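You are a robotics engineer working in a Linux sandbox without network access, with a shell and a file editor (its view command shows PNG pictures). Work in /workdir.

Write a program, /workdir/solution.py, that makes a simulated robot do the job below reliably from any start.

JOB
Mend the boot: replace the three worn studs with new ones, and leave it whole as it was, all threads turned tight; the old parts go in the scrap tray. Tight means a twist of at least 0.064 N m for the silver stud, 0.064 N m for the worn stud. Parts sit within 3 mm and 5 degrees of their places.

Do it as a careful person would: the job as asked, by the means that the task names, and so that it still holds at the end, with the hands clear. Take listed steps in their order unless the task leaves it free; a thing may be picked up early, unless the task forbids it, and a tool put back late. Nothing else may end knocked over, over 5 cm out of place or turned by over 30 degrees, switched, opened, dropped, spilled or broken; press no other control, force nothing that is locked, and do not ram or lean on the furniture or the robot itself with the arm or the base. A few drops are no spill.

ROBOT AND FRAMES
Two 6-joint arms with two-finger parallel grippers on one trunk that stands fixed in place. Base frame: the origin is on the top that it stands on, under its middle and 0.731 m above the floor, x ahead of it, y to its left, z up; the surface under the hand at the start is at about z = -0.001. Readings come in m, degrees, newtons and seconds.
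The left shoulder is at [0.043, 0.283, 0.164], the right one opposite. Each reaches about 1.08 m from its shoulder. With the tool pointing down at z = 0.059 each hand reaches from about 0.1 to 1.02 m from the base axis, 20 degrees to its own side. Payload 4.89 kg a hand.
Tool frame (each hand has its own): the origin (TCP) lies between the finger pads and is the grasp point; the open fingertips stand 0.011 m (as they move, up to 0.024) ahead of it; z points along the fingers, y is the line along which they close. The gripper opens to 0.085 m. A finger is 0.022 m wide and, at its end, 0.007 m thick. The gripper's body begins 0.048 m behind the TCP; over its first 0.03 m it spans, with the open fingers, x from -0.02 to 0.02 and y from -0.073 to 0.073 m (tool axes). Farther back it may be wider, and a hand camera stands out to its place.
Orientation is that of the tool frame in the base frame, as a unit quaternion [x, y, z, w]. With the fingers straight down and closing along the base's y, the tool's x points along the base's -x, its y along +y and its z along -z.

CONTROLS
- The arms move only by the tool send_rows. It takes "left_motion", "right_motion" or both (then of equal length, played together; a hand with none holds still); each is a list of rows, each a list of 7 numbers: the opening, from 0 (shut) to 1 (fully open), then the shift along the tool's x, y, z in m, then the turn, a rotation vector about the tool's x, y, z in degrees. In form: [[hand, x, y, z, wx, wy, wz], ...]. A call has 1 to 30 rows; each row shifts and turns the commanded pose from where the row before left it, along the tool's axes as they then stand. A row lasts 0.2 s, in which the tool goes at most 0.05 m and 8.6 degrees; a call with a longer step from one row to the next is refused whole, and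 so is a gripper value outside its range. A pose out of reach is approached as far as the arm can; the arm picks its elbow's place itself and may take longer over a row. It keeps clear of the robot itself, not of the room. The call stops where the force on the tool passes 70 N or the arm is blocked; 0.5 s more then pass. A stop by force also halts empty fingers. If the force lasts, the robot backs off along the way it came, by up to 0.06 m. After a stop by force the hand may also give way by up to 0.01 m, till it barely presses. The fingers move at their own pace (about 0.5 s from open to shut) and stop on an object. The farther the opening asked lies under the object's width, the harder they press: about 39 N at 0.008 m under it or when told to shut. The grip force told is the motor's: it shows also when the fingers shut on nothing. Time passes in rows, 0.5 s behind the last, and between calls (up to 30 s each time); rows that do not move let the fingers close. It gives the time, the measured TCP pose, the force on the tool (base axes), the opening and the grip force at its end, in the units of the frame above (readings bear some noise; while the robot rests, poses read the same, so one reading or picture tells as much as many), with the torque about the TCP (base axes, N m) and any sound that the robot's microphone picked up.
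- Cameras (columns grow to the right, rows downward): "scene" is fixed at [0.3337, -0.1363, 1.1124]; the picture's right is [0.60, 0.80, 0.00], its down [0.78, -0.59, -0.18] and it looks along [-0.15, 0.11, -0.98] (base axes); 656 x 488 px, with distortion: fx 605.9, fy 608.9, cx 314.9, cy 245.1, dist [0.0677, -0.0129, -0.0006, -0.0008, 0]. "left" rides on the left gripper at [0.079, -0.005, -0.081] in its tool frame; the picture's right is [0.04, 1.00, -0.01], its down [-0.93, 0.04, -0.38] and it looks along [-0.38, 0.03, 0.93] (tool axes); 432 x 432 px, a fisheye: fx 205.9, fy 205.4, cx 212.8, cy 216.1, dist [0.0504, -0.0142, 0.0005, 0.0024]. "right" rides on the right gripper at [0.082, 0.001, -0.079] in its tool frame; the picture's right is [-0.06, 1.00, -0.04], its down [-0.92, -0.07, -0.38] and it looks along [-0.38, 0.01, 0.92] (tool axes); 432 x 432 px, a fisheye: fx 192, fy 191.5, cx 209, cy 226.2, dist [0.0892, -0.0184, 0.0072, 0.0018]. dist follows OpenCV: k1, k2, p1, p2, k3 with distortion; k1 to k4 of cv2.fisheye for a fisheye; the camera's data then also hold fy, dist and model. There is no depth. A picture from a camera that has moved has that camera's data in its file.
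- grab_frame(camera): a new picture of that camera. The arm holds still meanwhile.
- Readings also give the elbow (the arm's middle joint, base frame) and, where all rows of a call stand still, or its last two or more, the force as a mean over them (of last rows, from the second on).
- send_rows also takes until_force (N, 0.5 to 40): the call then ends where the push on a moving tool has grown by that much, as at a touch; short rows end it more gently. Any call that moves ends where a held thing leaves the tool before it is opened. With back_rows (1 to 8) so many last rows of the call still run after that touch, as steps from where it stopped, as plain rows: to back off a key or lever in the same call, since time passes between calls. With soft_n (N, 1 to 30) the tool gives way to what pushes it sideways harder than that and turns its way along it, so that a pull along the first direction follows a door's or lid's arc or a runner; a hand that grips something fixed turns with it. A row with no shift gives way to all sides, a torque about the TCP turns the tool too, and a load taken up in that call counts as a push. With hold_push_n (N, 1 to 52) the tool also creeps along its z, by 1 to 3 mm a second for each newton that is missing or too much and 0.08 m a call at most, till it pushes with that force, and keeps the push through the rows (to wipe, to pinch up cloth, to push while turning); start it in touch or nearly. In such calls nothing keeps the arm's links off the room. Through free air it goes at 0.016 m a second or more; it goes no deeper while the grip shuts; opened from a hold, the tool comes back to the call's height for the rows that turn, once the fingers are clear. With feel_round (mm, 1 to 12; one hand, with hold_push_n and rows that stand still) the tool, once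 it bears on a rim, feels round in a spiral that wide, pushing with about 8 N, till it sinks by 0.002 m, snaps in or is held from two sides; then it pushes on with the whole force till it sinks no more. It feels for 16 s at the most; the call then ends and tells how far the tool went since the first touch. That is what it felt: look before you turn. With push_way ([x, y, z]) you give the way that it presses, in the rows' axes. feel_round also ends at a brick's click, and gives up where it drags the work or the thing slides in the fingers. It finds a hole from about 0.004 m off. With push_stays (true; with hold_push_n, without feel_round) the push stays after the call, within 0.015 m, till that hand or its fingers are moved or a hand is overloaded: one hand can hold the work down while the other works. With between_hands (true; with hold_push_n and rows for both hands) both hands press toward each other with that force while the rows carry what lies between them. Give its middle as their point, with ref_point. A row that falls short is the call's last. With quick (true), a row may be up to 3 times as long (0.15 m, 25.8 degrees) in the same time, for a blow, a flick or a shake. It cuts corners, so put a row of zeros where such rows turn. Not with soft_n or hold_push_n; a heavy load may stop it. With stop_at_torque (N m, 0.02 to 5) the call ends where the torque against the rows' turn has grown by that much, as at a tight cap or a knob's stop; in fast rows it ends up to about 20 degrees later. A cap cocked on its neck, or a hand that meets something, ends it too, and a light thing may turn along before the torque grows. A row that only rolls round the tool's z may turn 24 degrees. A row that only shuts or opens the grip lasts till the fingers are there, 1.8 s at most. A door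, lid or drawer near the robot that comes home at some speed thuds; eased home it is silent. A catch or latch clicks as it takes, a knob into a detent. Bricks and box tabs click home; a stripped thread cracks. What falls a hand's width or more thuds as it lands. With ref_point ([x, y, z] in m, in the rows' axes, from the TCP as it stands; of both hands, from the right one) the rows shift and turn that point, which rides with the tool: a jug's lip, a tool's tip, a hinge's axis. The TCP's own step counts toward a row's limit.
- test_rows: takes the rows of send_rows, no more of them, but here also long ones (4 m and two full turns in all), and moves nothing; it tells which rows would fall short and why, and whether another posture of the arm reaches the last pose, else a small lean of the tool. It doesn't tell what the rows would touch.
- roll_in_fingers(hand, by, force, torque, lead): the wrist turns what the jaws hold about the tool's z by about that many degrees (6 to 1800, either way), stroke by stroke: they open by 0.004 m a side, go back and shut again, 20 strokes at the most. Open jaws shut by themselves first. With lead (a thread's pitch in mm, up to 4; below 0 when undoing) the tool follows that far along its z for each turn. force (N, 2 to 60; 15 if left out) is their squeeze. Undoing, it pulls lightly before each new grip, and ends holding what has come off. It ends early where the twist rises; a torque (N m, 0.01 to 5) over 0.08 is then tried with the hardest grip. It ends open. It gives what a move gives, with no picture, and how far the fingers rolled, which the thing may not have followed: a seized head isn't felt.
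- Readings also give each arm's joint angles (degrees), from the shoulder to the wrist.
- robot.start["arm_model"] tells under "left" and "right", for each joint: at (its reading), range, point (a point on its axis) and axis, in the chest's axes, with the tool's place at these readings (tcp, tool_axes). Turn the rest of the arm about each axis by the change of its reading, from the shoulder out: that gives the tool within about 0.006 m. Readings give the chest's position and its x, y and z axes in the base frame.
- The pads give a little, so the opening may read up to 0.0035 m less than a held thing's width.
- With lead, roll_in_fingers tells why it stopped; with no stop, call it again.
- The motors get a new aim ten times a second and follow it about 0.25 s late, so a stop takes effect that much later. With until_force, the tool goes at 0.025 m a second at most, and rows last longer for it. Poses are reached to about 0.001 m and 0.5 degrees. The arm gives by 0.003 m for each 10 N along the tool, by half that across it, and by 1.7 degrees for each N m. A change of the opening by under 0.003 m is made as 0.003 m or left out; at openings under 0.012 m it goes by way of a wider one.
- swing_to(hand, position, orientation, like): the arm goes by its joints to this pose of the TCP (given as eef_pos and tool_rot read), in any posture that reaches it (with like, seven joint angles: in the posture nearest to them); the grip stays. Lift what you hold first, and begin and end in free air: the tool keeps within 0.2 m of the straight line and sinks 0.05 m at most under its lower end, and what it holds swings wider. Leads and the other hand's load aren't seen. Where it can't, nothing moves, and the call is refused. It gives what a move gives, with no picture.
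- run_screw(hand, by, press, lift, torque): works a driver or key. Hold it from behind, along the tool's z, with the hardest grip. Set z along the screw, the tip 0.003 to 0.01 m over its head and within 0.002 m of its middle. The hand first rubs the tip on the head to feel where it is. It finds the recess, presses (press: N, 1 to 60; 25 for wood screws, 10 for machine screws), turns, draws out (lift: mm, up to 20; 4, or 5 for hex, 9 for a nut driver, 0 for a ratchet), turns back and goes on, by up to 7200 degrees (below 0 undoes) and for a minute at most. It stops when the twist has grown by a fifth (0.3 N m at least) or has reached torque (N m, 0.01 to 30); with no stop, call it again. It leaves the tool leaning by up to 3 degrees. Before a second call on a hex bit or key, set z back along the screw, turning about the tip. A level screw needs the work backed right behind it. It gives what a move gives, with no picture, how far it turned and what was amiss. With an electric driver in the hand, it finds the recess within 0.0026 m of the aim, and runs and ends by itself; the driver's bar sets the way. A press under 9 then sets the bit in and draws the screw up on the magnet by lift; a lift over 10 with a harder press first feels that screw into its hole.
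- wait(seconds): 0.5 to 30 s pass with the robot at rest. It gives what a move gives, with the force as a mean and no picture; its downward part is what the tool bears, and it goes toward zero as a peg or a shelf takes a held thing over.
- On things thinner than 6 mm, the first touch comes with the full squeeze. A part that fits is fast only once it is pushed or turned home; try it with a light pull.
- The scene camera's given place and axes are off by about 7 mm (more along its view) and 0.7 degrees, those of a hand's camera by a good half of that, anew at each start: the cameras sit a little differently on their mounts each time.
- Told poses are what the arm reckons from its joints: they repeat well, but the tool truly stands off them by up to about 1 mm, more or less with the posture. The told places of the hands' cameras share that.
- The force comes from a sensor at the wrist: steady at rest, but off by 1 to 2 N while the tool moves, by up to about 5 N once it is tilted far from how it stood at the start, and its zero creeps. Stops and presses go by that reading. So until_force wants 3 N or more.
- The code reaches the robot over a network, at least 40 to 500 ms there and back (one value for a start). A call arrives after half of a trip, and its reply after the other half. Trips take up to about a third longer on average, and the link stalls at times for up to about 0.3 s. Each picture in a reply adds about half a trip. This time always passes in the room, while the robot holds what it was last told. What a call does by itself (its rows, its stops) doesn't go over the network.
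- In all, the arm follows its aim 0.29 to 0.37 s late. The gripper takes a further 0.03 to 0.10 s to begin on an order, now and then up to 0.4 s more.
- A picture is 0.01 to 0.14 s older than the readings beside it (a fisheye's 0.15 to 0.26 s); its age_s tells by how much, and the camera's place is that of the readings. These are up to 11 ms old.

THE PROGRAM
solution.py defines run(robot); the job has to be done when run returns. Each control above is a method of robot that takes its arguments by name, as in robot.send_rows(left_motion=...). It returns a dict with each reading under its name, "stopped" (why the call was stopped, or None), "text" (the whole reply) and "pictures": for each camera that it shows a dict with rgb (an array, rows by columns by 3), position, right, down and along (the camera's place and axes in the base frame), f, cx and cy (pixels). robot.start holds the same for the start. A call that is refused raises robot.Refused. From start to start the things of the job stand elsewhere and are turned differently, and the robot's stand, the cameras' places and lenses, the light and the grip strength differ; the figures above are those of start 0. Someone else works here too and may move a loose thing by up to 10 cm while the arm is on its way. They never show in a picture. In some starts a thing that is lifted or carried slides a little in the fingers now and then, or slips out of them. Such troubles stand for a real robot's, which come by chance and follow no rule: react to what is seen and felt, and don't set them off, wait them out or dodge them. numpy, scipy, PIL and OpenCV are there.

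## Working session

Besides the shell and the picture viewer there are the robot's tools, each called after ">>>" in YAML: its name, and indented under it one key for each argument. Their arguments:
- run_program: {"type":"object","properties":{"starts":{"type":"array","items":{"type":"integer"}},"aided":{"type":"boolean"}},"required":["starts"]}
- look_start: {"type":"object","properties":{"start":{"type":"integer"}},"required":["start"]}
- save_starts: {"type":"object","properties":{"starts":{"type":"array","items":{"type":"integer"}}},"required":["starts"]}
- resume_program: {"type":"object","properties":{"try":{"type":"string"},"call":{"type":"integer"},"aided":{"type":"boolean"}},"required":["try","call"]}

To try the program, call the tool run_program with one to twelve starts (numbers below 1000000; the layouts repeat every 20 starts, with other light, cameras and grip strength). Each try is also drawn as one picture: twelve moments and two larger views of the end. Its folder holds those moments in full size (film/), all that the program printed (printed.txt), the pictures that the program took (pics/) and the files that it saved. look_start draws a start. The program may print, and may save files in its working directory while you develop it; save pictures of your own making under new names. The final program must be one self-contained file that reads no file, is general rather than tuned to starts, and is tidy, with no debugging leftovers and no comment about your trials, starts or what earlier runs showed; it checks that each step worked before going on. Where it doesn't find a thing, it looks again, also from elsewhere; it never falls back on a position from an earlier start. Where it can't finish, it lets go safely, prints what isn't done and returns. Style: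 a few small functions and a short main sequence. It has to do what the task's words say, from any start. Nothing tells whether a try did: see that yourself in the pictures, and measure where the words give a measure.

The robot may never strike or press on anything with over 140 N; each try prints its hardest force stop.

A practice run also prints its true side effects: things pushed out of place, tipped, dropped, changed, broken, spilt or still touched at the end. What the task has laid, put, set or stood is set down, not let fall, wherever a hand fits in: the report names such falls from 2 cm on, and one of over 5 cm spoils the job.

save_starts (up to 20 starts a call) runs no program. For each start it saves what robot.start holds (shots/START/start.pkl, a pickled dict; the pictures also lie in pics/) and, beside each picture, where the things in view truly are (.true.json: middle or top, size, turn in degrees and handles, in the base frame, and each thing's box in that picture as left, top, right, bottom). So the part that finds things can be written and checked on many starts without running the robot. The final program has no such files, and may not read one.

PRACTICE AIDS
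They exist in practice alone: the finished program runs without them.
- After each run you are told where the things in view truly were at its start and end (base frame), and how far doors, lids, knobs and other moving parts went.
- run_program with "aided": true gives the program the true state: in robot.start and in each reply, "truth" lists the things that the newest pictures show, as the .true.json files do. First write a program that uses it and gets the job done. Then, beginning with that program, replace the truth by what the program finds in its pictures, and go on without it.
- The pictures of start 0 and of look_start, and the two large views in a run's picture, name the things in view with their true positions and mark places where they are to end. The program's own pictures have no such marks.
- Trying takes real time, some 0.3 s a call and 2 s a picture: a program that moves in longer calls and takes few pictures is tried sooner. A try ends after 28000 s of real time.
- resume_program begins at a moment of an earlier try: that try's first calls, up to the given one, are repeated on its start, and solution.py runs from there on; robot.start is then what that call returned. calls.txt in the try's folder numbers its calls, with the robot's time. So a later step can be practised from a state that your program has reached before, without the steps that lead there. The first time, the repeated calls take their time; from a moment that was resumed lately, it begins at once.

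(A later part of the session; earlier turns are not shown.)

```bash
cd /workdir && ls && wc -l src/*.py solution.py && cat final.sh build.sh && cat src/30_see.py
```

```text
build.sh
data
dev
final.sh
pics
runs
shots
solution.py
src
start0
tmp
    14 src/00_head.py
   191 src/10_geom.py
    63 src/20_camera.py
   182 src/30_see.py
   147 src/40_arm.py
   179 src/50_plan.py
   263 src/60_survey.py
   199 src/70_handle.py
   142 src/80_screw.py
    55 src/90_main.py
  1414 solution.py
  2849 total
#!/bin/sh
cd /workdir; cat src/*.py | grep -v '# DEBUG$' > solution.py; python3 -c "import solution"
#!/bin/sh
cd /workdir; cat src/*.py dev/log.py ${1:-dev/e0.py} dev/wrap.py > solution.py; python3 -c "import solution"
def disc(radius, inner=-1.0):
    distance = np.linalg.norm(grid(0, radius, 1), axis=2)
    return (distance <= radius) & (distance > inner)


def table_map(picture, height, step=0.002):
    """Points of the work space at a height, and which of them are in the picture."""
    points = grid(np.array([0.25, 0, height]), 0.48, step)
    points = points[np.abs(points[:, 0, 0] - 0.25) < 0.32]
    return points, picture.shows(points)


def specks(image, radius):
    """How far an image rises above all straight strokes of twice that length that fit under it."""
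    strokes = [(np.abs(grid(0, radius, 1) @ turn(Z, yaw) @ X) <= 0.5) & disc(radius) for yaw in range(0, 180, 15)]
    return image - np.max([cv2.morphologyEx(image, cv2.MORPH_OPEN, np.uint8(s)) for s in strokes], axis=0)


def find_knobs(picture, ground):
    """(score, point) of all that is as small as a stud and stands out from a level ground."""
    points = grid(np.array([*picture.eye[:2], ground + FLATS / 2]), picture.eye[2] - ground, 0.002)
    light, seen = cv2.GaussianBlur(picture.at(picture.light, points), (0, 0), 0.8), picture.shows(points)
    score = seen * cv2.GaussianBlur(specks(light, 5) + specks(-light, 5) / 2, (0, 0), 1.5)
    found = (score == ndimage.maximum_filter(score, 11)) & (score > np.median(score[seen]) + 0.025)
    return list(zip(score[found], points[found]))


def find_box(picture, table, size):
    """The frame of the wooden block or of the red tray, and whether all of it was seen."""
    points, seen = table_map(picture, table + 0.6 * size[2])
    warm, hue = picture.tint(points, 0.8)
    mask = ndimage.binary_opening(seen & (warm > 0.23) & ((hue > 0.29) == (size == BLOCK_SIZE)), disc(2.5))
    labels, count = ndimage.label(mask)
    areas = np.bincount(labels.ravel())[1:] * 0.002 ** 2
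    if not count or areas.max() < 0.15 * size[0] * size[1]:
        return None, False
    patch = labels == areas.argmax() + 1
    middle, sides, angle = cv2.minAreaRect(points[patch][:, :2].astype(np.float32))
    excess = np.sort(sides)[::-1] - size[:2]
    frame = pose([*middle, table], turn(Z, (angle + 90 * (sides[0] < sides[1])) % 180))
    return frame, np.abs(excess - 0.007).max() < 0.016 and np.sum(ndimage.binary_dilation(patch) & ~seen) < 15


def centroid(points, weights, middle, radius):
    """The centre of the weight that lies within a radius of it, from a first guess."""
    for _ in range(4):
        near = np.linalg.norm(points - middle, axis=2) < radius
        middle = np.average(points[near], 0, weights[near] + 1e-9) if near.any() else middle
    return middle


def find_spot(picture, image, point, radius, reach):
    """The middle and the depth of a round patch near a point, where the image is lower than around it."""
    points = grid(point, reach + 2 * radius, radius / 10)
    patch = picture.at(image, points)
    inner = cv2.filter2D(patch, -1, disc(7) / disc(7).sum())
    outer = ndimage.percentile_filter(patch, 30, footprint=disc(15.2, 14.8))
    score = np.where(np.linalg.norm(points - point, axis=2) <= reach, outer - inner, -np.inf)
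    best = np.unravel_index(score.argmax(), score.shape)
    depth = max(score[best], 1e-6)
    return centroid(points, np.clip(2 - 3 * (patch - inner[best]) / depth, 0, 1), points[best], 1.5 * radius), depth


def find_boot(picture, table):
    """The boot's frame, from the pattern of its six seats on the plain, pale sole; or None."""
    def match(image, offsets, yaw):
        shifts = np.round(offsets @ turn(Z, -yaw)[:2, :2] / 0.002).astype(int)
        values = np.array([np.roll(image, -shift, (0, 1)) for shift in shifts])
        return (values.mean(axis=0) + values.min(axis=0)) / 2

    points, seen = table_map(picture, table + SEAT_HEIGHT + 0.002)
    light = cv2.GaussianBlur(picture.at(picture.light, points), (0, 0), 0.7)
    busy = np.tanh(np.hypot(*np.gradient(light)) / 0.03)
    knobbly = seen * cv2.filter2D(busy, -1, disc(5) / disc(5).sum())
    plain, fits = cv2.GaussianBlur((1 - busy) * (seen & (light > -0.25)), (0, 0), 1.5), []
    for yaw in np.arange(0, 360, 1.5):
        score = match(knobbly, SEATS, yaw) + match(plain, BARE_SOLE, yaw) - 1
        fits.append((score.max(), pose(points.reshape(-1, 3)[score.argmax()], turn(Z, yaw))))
    score, rough = max(fits, key=first)
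    model = np.pad(SEATS, ((0, 0), (0, 1)))
    seats = np.array([centroid(points, busy ** 2, seat, 0.013) for seat in apply(rough, model)])
    axes = Rotation.align_vectors([*seats - seats.mean(axis=0), Z], [*model, Z])[0].as_matrix()
    find_boot.last = score, pose([*np.mean(seats - model @ axes.T, axis=0)[:2], table], axes)  # DEBUG
    return pose([*np.mean(seats - model @ axes.T, axis=0)[:2], table], axes) if score > 0.35 else None


def find_wall(picture, table):
    """A frame on the wall behind the table, from the dark crease at its foot; or None."""
    strips = np.linspace(-0.1 * Y, 0.1 * Y, 42) + np.outer([0, -0.02, 0.02], X)[:, None]
    light, fits = np.where(picture.free, picture.light, np.nan), []
    for x, yaw in itertools.product(np.arange(0.55, 0.85, 0.003), range(-12, 13)):
        wall = pose([x, picture.eye[1], table], turn(Z, yaw))
        crease, *sides = picture.at(light, apply(wall, strips))
        fits.append((np.nan_to_num(np.tanh((sides - crease) / 0.1)).mean(), wall))
    score, wall = max(fits, key=first)
    return wall @ pose(-0.015 * X) if score > 0.5 else None


def fit_lines(picture, lines, places, yaws):
    """The score and the level frame, among places and yaws, in which the picture's grain best follows some lines."""
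    detail = cv2.GaussianBlur(picture.light, (0, 0), 0.6) - cv2.GaussianBlur(picture.light, (0, 0), 2.6) / 2
    slope = np.dstack(np.gradient(detail)) @ [1j, 1]
    grain = np.complex64(slope ** 2 / (np.abs(slope) ** 2 + 0.012 ** 2))[..., None].view(np.float32)
    samples = np.array([(point, point + (end - start) / 100) for start, end in lines
                        for point in np.linspace(start, end, int(gap(start, end) / 0.0011) + 2)[1:-1]])
    places, scores = places.reshape(-1, 3), []
    for yaw in yaws:
        points = samples @ turn(Z, yaw).T
        way = np.diff(picture.pixels(places.mean(axis=0) + points), axis=1)[:, 0] @ [1, 1j]
        across = picture.at(grain, places[:, None] + points[:, 0]) @ [1, 1j] * (np.abs(way) / way) ** 2
        scores.append(-across.real.mean(axis=1))
    i, j = np.unravel_index(np.argmax(scores), np.shape(scores))
    return scores[i][j], pose(places[j], turn(Z, yaws[i]))


def find_upright(picture, point, reach):
    """An upright stud near a point: a score, and its frame on top of the hexagon, x to a corner.

    Its middle is where the picture is most alike in six sectors.
    """
    profile = [(r, 0, np.interp(r, (0.0045, 0.0075), (0.008, 0))) for r in np.arange(0.002, 0.0106, 0.0007)]
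    skin = np.vstack([apply(spun(Z, yaw), profile) for yaw in np.arange(0, 360, 7.5)])
    for reach, step in ((reach, 0.0005), (0.0005, 0.0001)):
        places = grid(point, reach, step).reshape(-1, 3)
        sectors = picture.at(picture.light - picture.warm, places[:, None] + skin).reshape(len(places), 6, -1)
        likeness = sectors.mean(axis=1).var(axis=1) / (sectors.var(axis=(1, 2)) + 1e-3)
        point = places[likeness.argmax()]
    corners = [turn(Z, yaw) @ X * CORNERS / 2 for yaw in range(0, 361, 60)]
    score, frame = fit_lines(picture, zip(corners, corners[1:]), point, range(60))
    return max(score, 0.3) * likeness.max(), frame


def find_lying(picture, point, reach):
    """A stud lying near a point: a score, its level frame (in the hexagon's middle, x to the tip) and its pitch."""
    a, b, h, r = CORNERS / 4, FLATS / 2, HEX_HEIGHT / 2, THREAD_RADIUS
    foot, tip = -h - THREAD_LENGTH, STUD_HEIGHT - h
    flank = np.array([((h, a, b), (-h, a, b)), ((h, 2 * a, 0), (-h, 2 * a, 0)), ((h, 0, b), (h, a, b)),
                      ((-h, 0, b), (-h, a, b)), ((-h, a, b), (-h, 2 * a, 0)), ((-h, a, -b), (-h, 2 * a, 0)),
                      ((-h, r, 0), (foot, r, 0)), ((h, 0.0074, 0), (tip - 0.001, 0.0048, 0)),
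                      ((tip, 0.003, 0.002), (tip, 0, 0.003))])
    fits, ends = [], np.outer([6.5, 8.5, -6.5, -8.5], X / 1000)[None]
    for pitch, rarity in ((0, 0), (TIPPED, 0.03)):
        lines = np.vstack([flank, flank * (1 - 2 * Y)]) @ turn(Y, pitch).T
        _, rough = fit_lines(picture, lines, grid(point, reach, 0.0008), range(0, 360, 8))
        for flip in (0, 180):
            score, frame = fit_lines(picture, lines, grid(rough[:3, 3], 0.0045, 0.00025),
                                     heading(rough[:3, 0]) + flip + np.arange(-9, 10, 1.5))
            dark_thread = picture.at(picture.light + picture.warm, apply(frame, ends))[0] @ [2, 2, -2, -2]
            fits.append((score + 0.08 * np.tanh(dark_thread) - rarity, frame, pitch))
    return max(fits, key=first)


def find_slide(picture, top):
    """How far the top of a stud that is held upright at a slant has slid from a point, along the fingers."""
    rim = [turn(Z, yaw) @ X * TOP_RADIUS for yaw in range(0, 361, 30)]
    way = turn(Z, heading(picture.tool[:3, 2])) @ X
    score, seen = fit_lines(picture, zip(rim, rim[1:]), grid(top, 0.006, 0.0002), [0])
    slide = (seen[:3, 3] - top) @ way
    print('  slide', round(score, 2), round(slide, 4))  # DEBUG
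    return way * (0.0005 + slide * (score > 0.7 and abs(slide) > 0.0022))


def is_covered(picture, hole):
    """Whether there is something grey over a hole of the wooden block."""
    return find_spot(picture, picture.warm, hole + MIDDLE * Z, 0.008, 0.005)[1] > 0.15


def find_scrap(picture, tray):
    """The worn studs in the tray, whose hue is yellower than its red."""
    points = grid(apply(tray, (TRAY_FLOOR + HEX_HEIGHT) * Z), 0.08, 0.001)
    inside = np.all(2 * np.abs(within(tray, points)[..., :2]) < np.subtract(TRAY_SIZE[:2], 0.016), axis=2)
    _, hue = picture.tint(points, 3)
    hue = inside * (hue - np.median(hue[inside]))
    peaks = points[(hue == ndimage.maximum_filter(hue, 21)) & (hue > 0.16)]
    return [point for point in peaks if is_brown(picture, point)]


def is_brown(picture, point):
    """Whether a stud at a point has the colour of the worn ones."""
    return np.percentile(picture.at(picture.warm - picture.light, grid(point, 0.004, 0.001)), 10) > 0.6
```

```bash
cd /workdir && cat src/00_head.py src/10_geom.py src/20_camera.py src/40_arm.py
```

```text
"""Replace the three worn studs of an upturned boot.

The right arm is stowed upright and the left arm does the work. Each worn stud is unscrewed and set
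in the scrap tray. A new stud that lies on its side is first stood in the stud block, so that it can
be taken from above, screwed in and tightened. Lengths are in metres and angles in degrees.
"""
import collections
import itertools

import cv2
import numpy as np
from scipy import ndimage, optimize
from scipy.spatial.transform import Rotation

# The shapes of the things. A stud's height is counted from the underside of its hexagon.
FLATS, CORNERS, HEX_HEIGHT, STUD_HEIGHT, TOP_RADIUS = 0.0153, 0.0177, 0.009, 0.018, 0.0042
MIDDLE = 0.0056                          # the height of a standing stud's outline
NEW_STUDS = 3
ATTEMPTS = 15
TIPPED = 21                              # how far a lying stud may tip on to its cone
THREAD_RADIUS, THREAD_LENGTH, PITCH, TURNS = 0.0025, 0.006, 0.0008, 6
STUD_OUTLINE = np.array([[x, s * y] for x, y in ((-10.5, 2.5), (-4.5, 8.85), (4.5, 8.85), (13.5, 4.2))
                         for s in (-1, 1)]) / 1000
BLOCK_SIZE, BLOCK_HOLES = (0.15, 0.05, 0.018), (-0.0475, 0.0, 0.0475)
TRAY_SIZE, TRAY_FLOOR = (0.13, 0.09, 0.022), 0.004
SOLE_HEIGHT, SEAT_HEIGHT = 0.140, 0.147
STAND = (-0.142, -0.06, 0), (0.078, 0.06, 0.013)
SEATS = np.array([[-0.098, -0.0205], [-0.098, 0.0205], [0.0284, -0.0292], [0.0284, 0.0292],
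                  [0.088, -0.0258], [0.088, 0.0202]])
BARE_SOLE = np.array([[-122, 0], [-65, -15], [-65, 15], [-40, -15], [-40, 20], [-15, -15], [-10, 22], [10, 0], [30, 0],
                      [58, -28], [58, 0], [58, 28], [116, -3]]) / 1000
SOLE = np.array([[-140, 0], [-131, -24], [-105, -35], [-25, -31], [10, -37], [50, -49], [95, -46], [125, -31],
                 [140, -3], [125, 24], [95, 41], [45, 49], [-30, 38], [-105, 37], [-131, 25]]) / 1000

FINGERTIP = 0.0237                      # ahead of the TCP while the jaws are on a stud
PAD_WIDTH = 0.022
WIDE, LOOSE = 0.030, 0.024                # openings that clear a stud lengthways and sideways
HOLD, FIRM = 0.012, 0.009                 # openings that hold a stud and that turn it
HOVER = 0.025                            # the height from which the hand sinks gently
GRIP_HEIGHT = 0.0255                     # of the TCP over an upright stud's underside
GIVE = 0.0003                            # how far the arm yields to a newton
ROLL_LIMIT = 165
RESERVE = np.array([2, 2, 12, 1.5, 2, 2])  # how far from its limits each joint stays in a pose to work from
HOME = (0.36, 0.05, 0.3)
STOWING = np.array([[0, -20, 105, 85, 90, 0], [0, -42, 105, 63, 90, 0], [0, -10, 18, 8, 90, 90],
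                    [40, 0, 18, 18, 90, 90], [90, 0, 18, 18, 90, 90]], float)  # the spare arm's joint angles
X, Y, Z = np.eye(3)
DOWN = np.diag([-1.0, 1.0, -1.0])


class Setback(Exception):
    """A step did not work out."""


def need(condition, complaint):
    if not condition:
        raise Setback(complaint)


def first(entry):
    return entry[0]


# ---------------------------------------------------------------- geometry

def turn(axis, angle):
    return cv2.Rodrigues(np.radians(angle) * axis)[0]


def pose(position=(0, 0, 0), rotation=np.eye(3)):
    frame = np.eye(4)
    frame[:3, :3], frame[:3, 3] = rotation, position
    return frame


def spun(axis, angle):
    return pose(rotation=turn(axis, angle))


def lifted(frame, height):
    return pose(height * Z) @ frame


def apply(frame, points):
    return np.asarray(points) @ frame[:3, :3].T + frame[:3, 3]


def within(frame, points):
    return (points - frame[:3, 3]) @ frame[:3, :3]


def heading(vector):
    return np.degrees(np.arctan2(vector[1], vector[0]))


def gap(a, b):
    """Level distance between two points."""
    return np.hypot(a[0] - b[0], a[1] - b[1])


def between(a, b, share):
    swing = Rotation.from_matrix(a[:3, :3].T @ b[:3, :3]).as_rotvec()
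    return pose(a[:3, 3] + share * (b[:3, 3] - a[:3, 3]),
                a[:3, :3] @ Rotation.from_rotvec(share * swing).as_matrix())


def beads(a, b, radius, count):
    """Spheres (x, y, z, radius) along a line."""
    return np.column_stack([np.linspace(a, b, count), np.full(count, radius)])


def box(frame, low, high, rounding=0.0):
    low, high = np.array(low, float), np.array(high, float)
    return np.linalg.inv(frame @ pose((low + high) / 2)), (high - low) / 2, rounding


def ball(centre, radius):
    return box(pose(centre), 0 * Z, 0 * Z, radius)


class Obstacles:
    """A set of boxes to keep away from."""

    def __init__(self, boxes):
        self.frames, self.halves, self.roundings = (np.array(part) for part in zip(*boxes))

    def distance(self, points):
        local = points @ self.frames[:, :3, :3].transpose(0, 2, 1) + self.frames[:, None, :3, 3]
        out = np.abs(local) - self.halves[:, None]
        distance = np.linalg.norm(np.maximum(out, 0), axis=2) + np.minimum(out.max(axis=2), 0)
        return (distance - self.roundings[:, None]).min(axis=0)


class Linkage:
    """Kinematics of one arm, in the elbow-up posture that it starts in."""

    def __init__(self, start, side):
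        model = start["arm_model"][side]
        point, axis = np.array(model["point"]), np.array(model["axis"])
        flat = point - np.outer(point @ axis[1], axis[1])
        self.sign = 1 if side == "right" else -1
        self.base = point[0] + start["chest position"]
        self.upper, self.fore = np.linalg.norm(flat[3] - flat[1]), np.linalg.norm(flat[4] - flat[3])
        self.offset = abs((point[5] - point[0]) @ axis[1])
        self.wrist = abs((point[6] - point[5]) @ axis[5])
        self.hand = abs((model["tcp"] - point[5]) @ axis[6])
        self.limits = np.clip(np.transpose(model["range"])[:, [0, 1, 3, 4, 5, 6]] + [[1], [-1]],
                              [-360, -360, 15, -26, 24, -360], [360, 360, 165, 166, 156, 360])

    def chain(self, q):
        """The tool's pose, the elbow, the forearm's end and the sideways axis of the arm."""
        plane = turn(Z, self.sign * q[0])
        elbow = self.base + plane @ turn(Y, q[1]) @ Z * self.upper
        end = elbow + plane @ turn(Y, q[1] + q[2]) @ Z * self.fore
        wrist = plane @ turn(Y, q[1] + q[2] - q[3])
        axes = wrist @ turn(X, self.sign * (90 - q[4])) @ DOWN @ turn(Z, self.sign * q[5])
        side = self.sign * plane @ Y
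        tcp = end + side * self.offset + wrist @ X * self.wrist + axes @ Z * self.hand
        return pose(tcp, axes), elbow, end, side

    def joints(self, tool, margin=0.0):
        """The joint angles for a pose of the tool, or None where it is out of reach."""
        centre = tool[:3, 3] - tool[:3, 2] * self.hand - self.base
        if np.hypot(*centre[:2]) < 1.2 * self.offset:
            return None
        yaw = heading(centre) - self.sign * np.degrees(np.arcsin(self.offset / np.hypot(*centre[:2])))
        plane = turn(Z, -yaw)
        pitch, lean, roll = Rotation.from_matrix(plane @ tool[:3, :3] @ DOWN).as_euler("YXZ", degrees=True)
        ahead, _, up = plane @ centre - turn(Y, pitch) @ X * self.wrist
        cosine = (ahead ** 2 + up ** 2 - self.upper ** 2 - self.fore ** 2) / (2 * self.upper * self.fore)
        if abs(cosine) > 1:
            return None
        bend = np.arccos(cosine)
        shoulder = np.degrees(np.arctan2(ahead, up)
                              - np.arctan2(self.fore * np.sin(bend), self.upper + self.fore * cosine))
        q = np.array([self.sign * yaw, shoulder, np.degrees(bend), shoulder + np.degrees(bend) - pitch,
                      90 - self.sign * lean, -self.sign * roll])
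        return q if np.all((q - margin > self.limits[0]) & (q + margin < self.limits[1])) else None

    def roll(self, tool):
        """The wrist's angle in a pose, growing as a stud is screwed in; infinite out of reach."""
        q = self.joints(tool)
        return np.inf if q is None else self.sign * q[5]

    def spheres(self, q):
        """Spheres that cover the links, which reach well beyond their joints."""
        tool, elbow, end, side = self.chain(q)
        knuckle, centre = end + side * self.offset, apply(tool, -Z * self.hand)
        return np.vstack([beads(self.base + side * self.offset, elbow + side * self.offset, 0.085, 6),
                          beads(elbow, elbow, 0.08, 1), beads(elbow, end + 0.08 * (end - elbow), 0.066, 10),
                          beads(end - side * 0.03, knuckle + side * 0.02, 0.058, 5),
                          beads(knuckle + 0.3 * (knuckle - centre), centre, 0.058, 4)])


def hand_spheres(opening, camera):
    """Spheres that cover the gripper and its camera, in the tool's frame."""
    half = opening / 2
    tips = [[x, s * (half + 0.0035), FINGERTIP - 0.0035, 0.004] for s in (-1, 1) for x in (-0.0075, 0, 0.0075)]
    fingers = [[x, s * (half + 0.007), z, 0.008] for s in (-1, 1) for x in (-0.004, 0.004) for z in (0.008, -0.005)]
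    links = [[0, s * y, z, 0.02] for s in (-1, 1) for y, z in ((0.032, -0.03), (0.044, -0.05), (0.054, -0.072))]
    body = [[0, 0, z, 0.044] for z in (-0.09, -0.125, -0.16, -0.2, -0.26)]
    plug = [[-0.052, y, z, 0.009] for y in (-0.015, 0.015) for z in (-0.092, -0.12)]
    return np.array(tips + fingers + links + body + plug + [[*apply(camera, -0.02 * Z), 0.027]])


# ---------------------------------------------------------------- seeing

class Camera:
    """A hand's fisheye camera; points are in the tool's frame."""

    def __init__(self, data, tool):
        axes = Rotation.from_matrix(np.column_stack([data["right"], data["down"], data["along"]]))
        self.lens, self.mount = data, np.linalg.inv(tool) @ pose(data["position"], axes.as_matrix())
        self.calibrated = False

    def pixels(self, points):
        x, y, z = np.moveaxis(within(self.mount, points), -1, 0)
        radius = np.hypot(x, y) + 1e-12
        angle = np.arctan2(radius, z)
        scale = angle * np.polyval([*self.lens["dist"][3::-1], 1], angle ** 2) / radius
        return np.stack([self.lens["f"] * x * scale + self.lens["cx"],
                         self.lens["fy"] * y * scale + self.lens["cy"]], -1)

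    def shows(self, pixels, margin=3):
        """Whether pixels lie in the part of the picture that the hand leaves free."""
        u, v = np.moveaxis(pixels, -1, 0)
        fingers = self.pixels([0.016, 0, FINGERTIP])[1]
        return ((np.hypot(u - self.lens["cx"], v - self.lens["cy"]) < 1.1 * self.lens["f"] - margin)
                & (np.minimum(u, v) > margin) & (u < len(self.lens["rgb"][0]) - margin) & (v < fingers - margin))


class Picture:
    """A hand camera's picture, with its colours taken against the mostly grey scene."""

    def __init__(self, rgb, camera, tool):
        self.camera, self.tool, self.eye = camera, tool, (tool @ camera.mount)[:3, 3]
        logs = np.log(np.asarray(rgb, np.float32) + 8)
        self.free = camera.shows(np.dstack(np.indices(logs.shape[:2])[::-1]))
        logs -= np.median(logs[self.free], axis=0)
        red, green, blue = cv2.split(logs)
        self.light, self.warm, self.yellow = (red + green + blue) / 3, red - blue, green - blue

    def pixels(self, points):
        return self.camera.pixels(within(self.tool, points))

    def shows(self, points, margin=3):
        return self.camera.shows(self.pixels(points), margin)

    def slant(self, point):
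        """The tangent of the angle at which a point is seen, from straight above."""
        return gap(self.eye, point) / (self.eye[2] - point[2])

    def at(self, image, points):
        """An image's values at a two-dimensional array of points."""
        return cv2.remap(image, self.pixels(points).astype(np.float32), None, cv2.INTER_LINEAR)

    def tint(self, points, blur):
        """The warmth at an array of points, and the hue, which is 0 for red and 1 for yellow."""
        warm, yellow = (cv2.GaussianBlur(self.at(image, points), (0, 0), blur) for image in (self.warm, self.yellow))
        return warm, np.expm1(yellow) / np.expm1(np.maximum(warm, 0.2))


def grid(centre, reach, step):
    """A level square of points."""
    line = np.arange(-round(reach / step), round(reach / step) + 1) * step
    return centre + line[:, None, None] * X + line[None, :, None] * Y


# ---------------------------------------------------------------- moving

def row_move(row):
    return pose(row[1:4], Rotation.from_rotvec(row[4:], degrees=True).as_matrix())


def row_count(a, b):
    """How many rows it takes from one pose to another at full speed."""
    angle = np.degrees(np.arccos(np.clip((np.trace(a[:3, :3].T @ b[:3, :3]) - 1) / 2, -1, 1)))
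    return max(np.linalg.norm(b[:3, 3] - a[:3, 3]) / 0.045, angle / 8)


class Arm:
    """One arm: its readings and its moves."""

    def __init__(self, robot, side):
        self.robot, self.side, self.reply = robot, side, robot.start
        self.linkage = Linkage(robot.start, side)
        self.aim, self.opening, self.unloaded = self.tool, min(self.width, 0.085), 0.0
        self.camera = Camera(robot.start["pictures"][side], self.tool)

    def read(self, name):
        return np.array(self.reply[f"{self.side}_{name}"])

    @property
    def tool(self):
        return pose(self.read("eef_pos"), Rotation.from_quat(self.read("tool_rot")).as_matrix())

    @property
    def joints(self):
        return self.read("joint angles")[[0, 1, 3, 4, 5, 6]]

    @property
    def width(self):
        return float(self.read("gripper_width"))

    @property
    def force(self):
        return self.read("mean force" if f"{self.side}_mean force" in self.reply else "ft_force")

    @property
    def roll(self):
        """The wrist's angle, growing as a stud is screwed in."""
        return self.linkage.sign * self.joints[5]

    @property
    def twisting(self):
        """The torque against screwing in."""
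        return self.read("wrist_torque")[2]

    @property
    def holding(self):
        return self.read("finger_force") > 4 and self.width > self.opening + 0.0015

    def row(self, shift=(0, 0, 0), swing=(0, 0, 0)):
        return [round(self.opening / 0.085, 4), *map(float, shift), *map(float, swing)]

    def row_between(self, start, goal):
        """The row from one pose to another, in the steps of 0.1 mm that the controls take."""
        move = np.linalg.inv(start) @ goal
        swing = Rotation.from_matrix(move[:3, :3]).as_rotvec(degrees=True)
        return self.row(np.round(move[:3, 3], 4), np.round(swing, 2))

    def rest(self, count=2):
        return [self.row()] * count

    def jaws(self, opening):
        self.opening = opening
        return [self.row()]

    def twist(self, angle, advance=0.0, pace=23.5):
        """Rows that roll the tool about its axis."""
        count = max(1, int(np.ceil(abs(angle) / pace)))
        steps = np.diff(np.round(np.linspace(0, advance, count + 1), 4))
        return [self.row((0, 0, step), (0, 0, angle / count)) for step in steps]

    def rows_through(self, path, speed=1.0):
        rows, here = [], self.aim
        for start, goal in zip([here] + path, path):
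            count = int(np.ceil(row_count(start, goal) / speed + 1e-6))
            for i in range(count):
                rows.append(self.row_between(here, between(start, goal, (i + 1) / count)))
                here = here @ row_move(rows[-1])
        return rows

    def send(self, rows, **options):
        """Play the rows and keep track of the pose that they command; returns why they were stopped, or None."""
        for batch in (rows[i:i + 30] for i in range(0, len(rows), 30)):
            self.reply = self.robot.send_rows(**{f"{self.side}_motion": batch}, **options)
            stop = self.reply["stopped"] or ("out of reach" if "out of reach" in self.reply["text"] else None)
            for row in batch:
                self.aim = self.aim @ row_move(row)
            if not stop and "until_force" in options and self.tool[2, 3] > self.aim[2, 3] + 0.002:
                stop = "a touch"  # one that comes after the last row is not told
            if stop or "hold_push_n" in options or gap(self.aim[:3, 3], self.tool[:3, 3]) > 0.003:
                self.aim = lifted(self.tool, 0 if stop else -GIVE * options.get("hold_push_n", 0))
            if stop:
                return stop
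        return None

    def can_follow(self, path):
        """Whether the controls, which keep the robot off itself, would take a path."""
        path = path[::len(path) // 28 + 1] + path[-1:]
        rows = [self.row_between(start, goal) for start, goal in zip([self.aim] + path, path)]
        return "short" not in self.robot.test_rows(**{f"{self.side}_motion": rows})["text"]

    def follow(self, path, speed=1.0):
        stop = self.send(self.rows_through(path, min(speed, 0.5) if self.holding else speed))
        need(not stop, stop)

    def rise(self):
        self.follow([lifted(self.aim, HOVER)], 0.2)

    def lower(self, goal, beyond=0.0):
        """Sink to a pose, or beyond it; returns how far above it something was met, or None."""
        self.unloaded = self.force[2]
        heights = [*np.arange(self.aim[2, 3] - goal[2, 3], 0.004, -0.004), *np.arange(0.003, -beyond, -0.001), -beyond]
        stop = self.send(self.rows_through([lifted(goal, height) for height in heights]), until_force=3.5)
        need(not stop or not ("left the tool" in stop or "out of reach" in stop), stop)
        return self.tool[2, 3] - goal[2, 3] if stop else None

    def sweep(self, start, goal):
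        """Poses, each within a row of the last, along a straight line in joint space."""
        count = int(np.abs(goal - start).max() / 0.8) + 2
        fine = [self.linkage.chain(q)[0] for q in np.linspace(start, goal, count)]
        path = [fine[0]]
        for this, following in zip(fine[1:], fine[2:]):
            if row_count(path[-1], following) > 0.97:
                path.append(this)
        return path[1:] + [fine[-1]]

    def look(self):
        self.reply = self.robot.wait(seconds=0.5)
        if row_count(self.aim, self.tool) > 0.05:
            self.aim = self.tool
        return Picture(self.robot.grab_frame(camera=self.side)["pictures"][self.side]["rgb"], self.camera, self.tool)


def stow(arm, spare):
    """Make way, then draw the spare arm in, stand it upright and turn its shoulder away from the work."""
    if np.abs(spare.joints - STOWING[-1]).max() > 5:
        arm.follow([pose([0.4, max(arm.tool[1, 3], 0.1), 0.33], DOWN)])
        for q in STOWING:
            spare.follow(spare.sweep(spare.joints, q))
    need(np.abs(spare.joints - STOWING[-1]).max() <= 5, "the spare arm did not reach its place")
```

```bash
cd /workdir && cat src/50_plan.py src/60_survey.py
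```

```text
# ---------------------------------------------------------------- planning

def fixtures(spare):
    """Boxes round the stowed spare arm, the robot's mast and all that lies to either side of the work space."""
    foot = pose(spare.base * (1 - Z))
    arm = [ball(sphere[:3], sphere[3]) for sphere in spare.spheres(STOWING[-1])[:9]]
    arm += [box(foot, 0 * Z, 0.17 * Z, 0.066), ball(apply(foot, -0.01 * Z), 0.078),
            box(spare.chain(STOWING[-1])[0], -0.25 * Z, -0.08 * Z, 0.11)]
    mast = [box(pose(-0.015 * X), 0 * Z, 0.04 * Z, 0.053), box(pose(), (-0.12, -0.026, 0.083), (0.076, 0.026, 0.114)),
            box(pose(0.11 * Z, turn(Y, -14)), 0 * Z, Z, 0.025)]
    sides = [box(pose(), (-1, -1, 0), (1, -0.5, 1)), box(pose(), (0.18, 0.38, 0), (1, 1, 0.15))]
    return arm + mast + sides


class Bench:
    """What is known of the table and the things on it."""

    def __init__(self, spare):
        self.height, self.wall = -0.005, pose(0.6 * X)
        self.boot = self.tray = self.block = None
        self.seats = ["unseen"] * len(SEATS)        # then "worn", "empty", "fitted" or "tight"
        self.filled = set(range(len(BLOCK_HOLES)))  # the holes of the block that hold a stud
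        self.loose, self.scrapped = [], []          # where studs lie about, and where worn ones lie in the tray
        self.tried = []                             # the grips that have been tried on loose studs
        self.awkward = []                           # the holds with which the block could not be reached
        self.trouble = None                         # where the hand was at the last setback
        self.spare, self.fixed = spare, fixtures(spare.linkage)

    def obstacles(self, without=None):
        """Everything in the way, leaving out a stud at the given point."""
        boxes = self.fixed + [box(pose(), (-1, -1, -1), (1, 1, self.height)), box(self.wall, (0, -1, 0), (1, 1, 1)),
                              box(self.wall, (-0.28, -1, 0.745), (1, 1, 1))]
        studs = self.loose + [point + 0.004 * Z for point in self.scrapped]
        if self.boot is not None:
            sole = SOLE_HEIGHT
            boxes += [box(self.boot, *STAND),
                      box(self.boot, (-0.125, -0.028, 0), (0, 0.028, sole - 0.01), 0.01),
                      box(self.boot, (0.005, -0.038, 0.07), (0.095, 0.036, sole - 0.01), 0.01),
                      box(self.boot, (0.09, -0.025, 0.1), (0.132, 0.02, sole - 0.01), 0.01)]
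            studs += [self.seat(i) + 0.008 * Z for i in range(len(SEATS))]
        if self.block is not None:
            boxes += [box(self.block, np.multiply(BLOCK_SIZE, (-0.5, -0.5, 0)), np.multiply(BLOCK_SIZE, (0.5, 0.5, 1)))]
            studs += [self.hole(i) + 0.008 * Z for i in self.filled]
        if self.tray is not None:
            x, y, rim = np.multiply(TRAY_SIZE, (0.5, 0.5, 1)) - 0.002
            boxes += [box(self.tray, low, high, 0.002) for s in (-1, 1) for low, high in (
                ((s * x, -y, 0), (s * x, y, rim)), ((-x, s * y, 0), (x, s * y, rim)))]
        return Obstacles(boxes + [ball(point, 0.012) for point in studs
                                  if without is None or np.linalg.norm(point - without) > 0.015])

    def grounds(self):
        """The heights of all that a stud can lie on."""
        return self.height + np.array([0, TRAY_FLOOR, STAND[1][2], BLOCK_SIZE[2], SOLE_HEIGHT])

    def ground(self, point):
        """The height of what lies under a point."""
        local = within(self.boot, point)[:2]
        over = [True, self.in_tray(point), np.all((local > STAND[0][:2]) & (local < STAND[1][:2])),
                np.all(2 * np.abs(within(self.block, point)[:2]) < BLOCK_SIZE[:2]),
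                point[2] > 0.1 and cv2.pointPolygonTest(np.float32(SOLE), tuple(local), False) > 0]
        return self.grounds()[over].max()

    def in_tray(self, point):
        return np.all(2 * np.abs(within(self.tray, point)[:2]) < TRAY_SIZE[:2])

    def missing(self):
        """How many of the studs are not accounted for."""
        return NEW_STUDS + self.seats.count("empty") - len(self.filled) - len(self.loose) - len(self.scrapped)

    def forget(self, point):
        self.loose = [other for other in self.loose if gap(other, point) > 0.012]

    def seat(self, index):
        return apply(self.boot, [*SEATS[index], SEAT_HEIGHT])

    def free_holes(self):
        return [i for i in range(len(BLOCK_HOLES)) if i not in self.filled]

    def hole(self, index):
        return apply(self.block, [BLOCK_HOLES[index], 0, BLOCK_SIZE[2]])


class Planner:
    """Finds poses and paths on which the arm and the hand keep clear of the obstacles."""

    def __init__(self, arm, bench, opening, target=None):
        self.arm, self.obstacles = arm, bench.obstacles(target)
        self.hand = hand_spheres(opening, arm.camera.mount)

    def room(self, tool, q=None, slack=0.0):
        """The least clearance in a pose, with the fingers taken as that much higher; negative out of reach."""
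        q = self.arm.linkage.joints(tool) if q is None else q
        if q is None:
            return -1.0
        hand = apply(tool, self.hand[:, :3]) + np.outer(self.hand[:, 2] > -0.01, slack * Z)
        links = self.arm.linkage.spheres(q)
        return (self.obstacles.distance(np.vstack([hand, links[:, :3]])) - [*self.hand[:, 3], *links[:, 3]]).min()

    def can_land(self, tool, least=0.0015):
        """Whether the hand can sink from above to a pose with its fingers on the ground."""
        over = lifted(tool, HOVER)
        q = self.arm.linkage.joints(over, RESERVE)
        return q is not None and self.room(tool, slack=least + 0.002) > least and self.room(over, q) > least

    def exits(self, tool):
        """Poses in free air that can be reached from a pose by going up or backing off."""
        found, least = [], min(self.room(tool), 0.004) - 0.002
        for way in (Z, (Z - tool[:3, 2]) / 2, -tool[:3, 2]):
            for i in range(31):
                here = pose(way * 0.01 * i) @ tool
                room = self.room(here)
                if room < least or (i and here[2, 3] > 0.36):
                    break
                if room > 0.015 and i % 3 == 0:
                    found.append(here)
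            if found and found[-1][2, 3] > 0.22:
                break
        return sorted(found, key=lambda here: here[2, 3])

    def clear(self, start, end, at_first=0.014):
        """Whether the straight line between two sets of joint angles runs through free air, or soon gets there."""
        count = int(np.abs((end - start) * [1, 1, 1, 0.5, 0.5, 0.2]).max()) + 2
        return all(self.room(self.arm.linkage.chain(q)[0], q) > min(0.014, at_first + 0.002 * i)
                   for i, q in enumerate(np.linspace(start, end, count)))

    def route(self, goal):
        """A clear path from where the tool is to a pose, or None."""
        outs, ins = self.exits(self.arm.aim), self.exits(goal)
        for height in np.arange(0, 0.37, 0.04) if outs and ins else ():
            out, over = (next((p for p in poses if p[2, 3] >= height), poses[-1]) for poses in (outs, ins))
            start, end = map(self.arm.linkage.joints, (out, over))
            if self.clear(start, end):
                return [out, out] + self.arm.sweep(start, end) + [over, goal]
        return None

    def retreat(self):
        """Move out into the open over the table, by way of any posture that is clear."""
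        arm, chance, out = self.arm, np.random.default_rng(0), self.exits(self.arm.aim)[-1:]
        start, end = arm.linkage.joints(out[0]) if out else arm.joints, arm.linkage.joints(pose(HOME, DOWN))
        room = self.room(arm.linkage.chain(start)[0], start)
        for spread in np.linspace(0, 50, 400):
            via = np.clip((start + end) / 2 + spread * chance.normal(size=6), *arm.linkage.limits)
            if self.clear(start, via, room - 0.001) and self.clear(via, end):
                path = 2 * out + arm.sweep(start, via) + arm.sweep(via, end)
                if arm.can_follow(path):
                    return arm.follow(path)
        raise Setback("the arm has no clear way out")

    def ranked(self, options, least=0.003):
        """Of (cost, pose) pairs, the poses that can be taken: the roomiest and nearest first."""
        scored = []
        for cost, tool in options:
            q = self.arm.linkage.joints(tool, RESERVE)
            room = -1.0 if q is None else self.room(tool, q)
            if room > least:
                scored.append((cost + 0.008 / min(room, 0.02) + np.abs(q - self.arm.joints).max() / 400, tool))
        return [tool for _, tool in sorted(scored, key=first)]

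    def go(self, options, least=0.003, sink=0.0):
        """Move to the best of the poses that there is a path to and that it can sink from; returns it, or None."""
        tools = self.ranked(options, least)[:25]
        for tool in tools:
            path = self.route(tool)
            if path and self.arm.can_follow(path + [lifted(tool, -sink)]):
                self.arm.follow(path)
                return tool
        if tools and np.linalg.norm(self.arm.aim[:3, 3] - HOME) > 0.02:
            self.retreat()
            return self.go(options, least, sink)
        return None

    def hover(self, options, least=0.0015):
        """Move to just above the best of the poses that the hand can sink to; returns it, or None."""
        above = [(cost + sum(0.3 for more in (2, 4) if not self.can_land(tool, more * least)), lifted(tool, HOVER))
                 for cost, tool in options if self.can_land(tool, least)]
        over = self.go(above, least, HOVER + 0.003)
        return None if over is None else lifted(over, -HOVER)


# ---------------------------------------------------------------- finding things

Stud = collections.namedtuple("Stud", "frame pitch worn")  # a loose stud; a pitch of 90 is one on end
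UPRIGHT = [(0, turn(Z, yaw) @ DOWN) for yaw in range(0, 360, 30)]
TOUR = np.array([(0.27, 0.02, 0.42), (0.22, -0.2, 0.32), (0.14, -0.02, 0.3), (0.15, -0.25, 0.22), (0.4, -0.12, 0.3),
                 (0.4, 0.16, 0.32), (0.16, 0.2, 0.32), (0.36, -0.36, 0.26), (0.55, 0.0, 0.26), (0.55, -0.28, 0.26),
                 (0.03, -0.17, 0.26), (0.32, 0.27, 0.32), (0.03, 0.15, 0.26)])


def look(arm, bench):
    """Take a picture, and note where it shows the tray and the block, if that is news or seen from above."""
    def noted(known, size):
        found, whole = find_box(picture, bench.height, size)
        if not whole or known is None:
            return found if whole else known
        slant = picture.slant(found[:3, 3])
        if slant > 0.3 and gap(found[:3, 3], known[:3, 3]) < 0.01 * (1 + slant):
            return known
        return found @ spun(Z, 180 * (found[:3, 0] @ known[:3, 0] < 0))

    picture = arm.look()
    bench.tray, bench.block = noted(bench.tray, TRAY_SIZE), noted(bench.block, BLOCK_SIZE)
    return picture


def try_view(arm, bench, point, distance, attitudes=UPRIGHT):
    """Look at a point from about that far above it, or from as near to that as there is room; None if there is none."""
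    planner, options, camera = Planner(arm, bench, arm.width), [], arm.camera
    for farther, aside in itertools.product((0, 0.03, 0.07, 0.12, 0.17), grid(0, 0.2, 0.2).reshape(-1, 3)):
        eye = point + (distance + farther) * (Z + aside)
        if planner.obstacles.distance(np.linspace(point, eye, 20)[4:]).min() > 0.008:
            for cost, axes in attitudes:
                tool = pose(eye - axes @ camera.mount[:3, 3], axes)
                if camera.shows(camera.pixels(within(tool, point)), 25):
                    options.append((cost + 15 * farther + 4 * np.linalg.norm(aside), tool))
    return None if planner.go(options, 0.008) is None else look(arm, bench)


def view(arm, bench, point, distance, attitudes=UPRIGHT):
    picture = try_view(arm, bench, point, distance, attitudes)
    need(picture, "the camera has no clear way")
    return picture


def other_side(picture):
    """Attitudes that favour the hand a third of a turn on from where it was for a picture."""
    return [(-axes[:, 0] @ turn(Z, 120) @ picture.tool[:3, 0], axes) for _, axes in UPRIGHT]


def tour(arm, bench, stops=TOUR):
    """Pictures of the table, from one place after another."""
    return filter(None, (try_view(arm, bench, stop - 0.15 * Z, 0.15) for stop in stops))


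def survey(arm, bench):
    """Look over the table until the boot, the block and the tray have been seen."""
    seen = np.zeros(3, bool)
    for picture in tour(arm, bench):
        boot = find_boot(picture, bench.height)
        if boot is not None and (bench.boot is None or np.abs(apply(boot - bench.boot, STAND)).max() > 0.012):
            bench.boot = boot
        seen |= [boot is not None] + [find_box(picture, bench.height, size)[1] for size in (TRAY_SIZE, BLOCK_SIZE)]
        if seen.all():
            return
    raise Setback("the boot, the stud block or the tray was not found")


def spot_worn(picture, seat, reach):
    """The middle of a worn stud's hexagon near a seat, or None."""
    middle, depth = find_spot(picture, np.exp(picture.light - picture.warm), seat + MIDDLE * Z, 0.008, reach)
    return middle if depth > 0.2 and is_brown(picture, middle) else None


def sight_worn(arm, bench):
    """(picture, seat, pixel) of the worn studs, seen from all round."""
    picture = view(arm, bench, apply(bench.boot, SEAT_HEIGHT * Z), 0.26)
    boot = find_boot(picture, bench.height)
    bench.boot = bench.boot if boot is None else boot
    worn = [i for i in range(len(SEATS)) if spot_worn(picture, bench.seat(i), 0.016) is not None]
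    need(len(worn) == NEW_STUDS, "the three worn studs were not seen")
    sightings = []
    for k, yaw in enumerate(range(-210, 90, 40)):
        lean, distance = (28, 0, -28, 0)[k % 4], (0.13, 0.24, 0.13, 0.135)[k % 4]
        attitudes = [(abs(by) / 30 + 3 * less, turn(Z, yaw + by) @ DOWN @ turn(X, lean * (1 - less)))
                     for by in (-20, 0, 20) for less in (0, 0.5, 1)]
        picture = try_view(arm, bench, bench.seat(worn[k * len(worn) // 8]), distance, attitudes)
        for i in worn:
            if picture and picture.shows(bench.seat(i), 25) and picture.slant(bench.seat(i)) < 0.7:
                middle = spot_worn(picture, bench.seat(i), 0.02)
                if middle is not None:
                    sightings.append((picture, i, picture.pixels(middle)))
    need(len(sightings) >= 8, "the worn studs were not seen from enough sides")
    return sightings


def adjust(arm, bench, sightings, height_known):
    """Fit the camera's seat on the hand and the boot's exact place to the sightings."""
    mount, boot = arm.camera.mount, bench.boot

    def misfit(v):
        arm.camera.mount = mount @ pose(v[:3], Rotation.from_rotvec(v[3:6]).as_matrix())
        bench.boot = boot @ pose(v[6:9], Rotation.from_rotvec(v[9] * Z).as_matrix())
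        errors = [p.pixels(bench.seat(i) + MIDDLE * Z) - pixel for p, i, pixel in sightings]
        floating = height_known * (bench.boot[2, 3] - bench.height)
        return np.concatenate([*errors, 50 * v[:3], 30 * v[3:6], [2e4 * floating]])

    fit = optimize.least_squares(misfit, np.zeros(10), x_scale=0.001, loss="soft_l1", f_scale=0.5)
    agreed = np.percentile(np.abs(fit.fun), 90) < 1.5
    misfit(fit.x * agreed)
    print('cal', len(sightings), np.percentile(np.abs(fit.fun), [50, 90, 100]).round(2), 'height', bench.boot[2, 3])  # DEBUG
    need(agreed, "the views of the boot do not agree")
    bench.height = bench.boot[2, 3]


def calibrate(arm, bench):
    """Find the wall, and how the camera truly sits, from views of the worn studs and a touch on the table."""
    wall = find_wall(view(arm, bench, np.array([0.42, -0.1, 0.17]), 0.19, [(0, turn(Z, -90) @ DOWN)]), bench.height)
    bench.wall = bench.wall if wall is None else wall
    sightings = sight_worn(arm, bench)
    adjust(arm, bench, sightings, False)
    height = touch_table(arm, bench, bench.boot[:3, 3] + 0.15 * X, 0)
    arm.rise()
    need(abs(height) < 0.005, "the table is not where it was seen")
    bench.height += height
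    adjust(arm, bench, sightings, True)
    arm.camera.calibrated = True
    print('boot err')  # DEBUG


def knobs(picture, bench):
    """The points of the work space where a picture may show an unknown stud, the clearest first."""
    obstacles = bench.obstacles()
    found = [(-score, point) for ground in bench.grounds() if ground < picture.eye[2] - 0.1
             for score, point in find_knobs(picture, ground)
             if point[0] > -0.11 and point[1] < 0.31 and bench.ground(point) == ground
             and obstacles.distance(np.linspace(point + 0.003 * Z, picture.eye, 60)).min() > 0.003]
    return [point for _, point in sorted(found, key=first)]


def examine(arm, bench, point):
    """The loose stud near a point, seen from straight above, in doubt with the hand on other sides; or None."""
    fits, attitudes = [(0.4, None)], UPRIGHT
    for _ in range(4):
        picture = try_view(arm, bench, point, 0.13, attitudes)
        bench.forget(point)
        if picture is None:
            break
        on_end = *find_upright(picture, point + 0.008 * Z, 0.01), 90
        score, frame, pitch = max(find_lying(picture, point, 0.014), on_end, key=first)
        point = frame[:3, 3]
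        point[2], slant = bench.ground(point) + FLATS / 2, picture.slant(point)
        bench.forget(point)
        print('  examine', point, round(heading(frame[:3, 0])), pitch, round(score, 2), round(slant, 2))  # DEBUG
        if score < 0.33 or bench.obstacles().distance(point[None])[0] < 0.002:
            break
        fits.append((score - max(0, slant - 0.08) / 2, Stud(frame, pitch, is_brown(picture, point))))
        if slant < 0.08 and score > 0.5:
            break
        if slant < 0.08:
            attitudes = other_side(picture)
    _, stud = max(fits, key=first)
    if stud:
        point = stud.frame[:3, 3]
        (bench.scrapped if stud.worn and bench.in_tray(point) else bench.loose).append(point)
    return stud


def search(arm, bench, near):
    """Look over the table, beginning near a point, until all studs are accounted for; if need be twice, and closer."""
    stops = sorted(TOUR, key=lambda stop: gap(stop, near))
    for refuted, most in (([bench.hole(i) for i in bench.free_holes()], 2), ([], 5)):
        for picture in tour(arm, bench, stops):
            for point in [point for point in knobs(picture, bench) if gap(point, arm.linkage.base) > 0.13
                          and all(gap(point, other) > 0.012 for other in refuted)][:most]:
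                if not examine(arm, bench, point):
                    refuted.append(point)
                if bench.missing() <= 0:
                    return
    raise Setback("a stud was not found")


def view_box(arm, bench, frame, size):
    """A picture of the tray or the block from straight above; it is followed if it has been moved."""
    distance, attitudes = 0.16, UPRIGHT
    for _ in range(5):
        picture = view(arm, bench, apply(frame, size[2] * Z), distance, attitudes)
        found, whole = find_box(picture, bench.height, size)
        if whole and distance < 0.25 and gap(found[:3, 3], frame[:3, 3]) < 0.02:
            return picture
        frame, distance, attitudes = frame if found is None else found, 0.18 if whole else 0.34, other_side(picture)
    raise Setback("the tray or the stud block was not found again")


def inspect_block(arm, bench):
    """Note the block's exact place and which of its holes are filled."""
    picture = view_box(arm, bench, bench.block, BLOCK_SIZE)
    print('  block', [(round(float(find_spot(picture, picture.warm, bench.hole(i) + MIDDLE * Z, 0.008, 0.005)[1]), 2), round(float(find_upright(picture, bench.hole(i) + HEX_HEIGHT * Z, 0.005)[0]), 2)) for i in range(3)])  # DEBUG
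    bench.filled = {i for i in range(len(BLOCK_HOLES)) if is_covered(picture, bench.hole(i))}
    for index in list(bench.filled):
        inspect_hole(arm, bench, index)


def inspect_hole(arm, bench, index):
    """The frame of the stud that stands in a hole of the block; if there is none, that is noted."""
    picture = view(arm, bench, bench.hole(index), 0.15)
    score, top = find_upright(picture, bench.hole(index) + HEX_HEIGHT * Z, 0.006)
    print('  new', top[:3, 3] - bench.hole(index), round(score, 2), round(picture.slant(top[:3, 3]), 2))  # DEBUG
    if score > 0.15 and is_covered(picture, bench.hole(index)):
        return lifted(top, -HEX_HEIGHT)
    return bench.filled.remove(index)


def inspect_tray(arm, bench):
    """Note the tray's exact place and the worn studs in it."""
    picture = view_box(arm, bench, bench.tray, TRAY_SIZE)
    bench.scrapped = find_scrap(picture, bench.tray)


def view_seat(arm, bench, index):
    """A picture of a seat from straight above, and the frame on top of what it holds; a moved boot is followed."""
    attitudes = UPRIGHT
    for _ in range(4):
        picture = view(arm, bench, bench.seat(index), 0.15, attitudes)
        score, top = find_upright(picture, bench.seat(index) + HEX_HEIGHT * Z, 0.014)
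        if score < 0.12:
            attitudes = other_side(picture)
        elif gap(top[:3, 3], bench.seat(index)) < 0.004:
            return picture, top
        else:
            bench.boot = pose((top[:3, 3] - bench.seat(index)) * (1 - Z)) @ bench.boot
    raise Setback("a seat of the boot was not seen")


def inspect_seat(arm, bench, index):
    """Note what a seat of the boot holds; returns its exact frame, x to a corner of the stud on it."""
    picture, top = view_seat(arm, bench, index)
    hole, depth = find_spot(picture, picture.light - picture.warm, top[:3, 3] - HEX_HEIGHT * Z, 0.0035, 0.001)
    print('  seat', index, top[:3, 3] - bench.seat(index), round(heading(top[:3, 0]) - heading(bench.boot[:3, 0])) % 60, round(depth, 2), is_brown(picture, top[:3, 3]))  # DEBUG
    if depth > 0.5:
        bench.seats[index] = "empty"
        return pose(hole)
    if is_brown(picture, top[:3, 3]):
        bench.seats[index] = "worn"
    elif bench.seats[index] != "tight":
        bench.seats[index] = "fitted"
    return lifted(top, -HEX_HEIGHT)


def take_stock(arm, bench):
    """Look afresh where everything is."""
    survey(arm, bench)
    if not arm.camera.calibrated:
        calibrate(arm, bench)
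    for index in range(len(SEATS)):
        inspect_seat(arm, bench, index)
    inspect_tray(arm, bench)
    inspect_block(arm, bench)
    for point in list(bench.loose):
        examine(arm, bench, point)
    if bench.missing() > 0:
        search(arm, bench, bench.block[:3, 3] if bench.trouble is None else bench.trouble)
```

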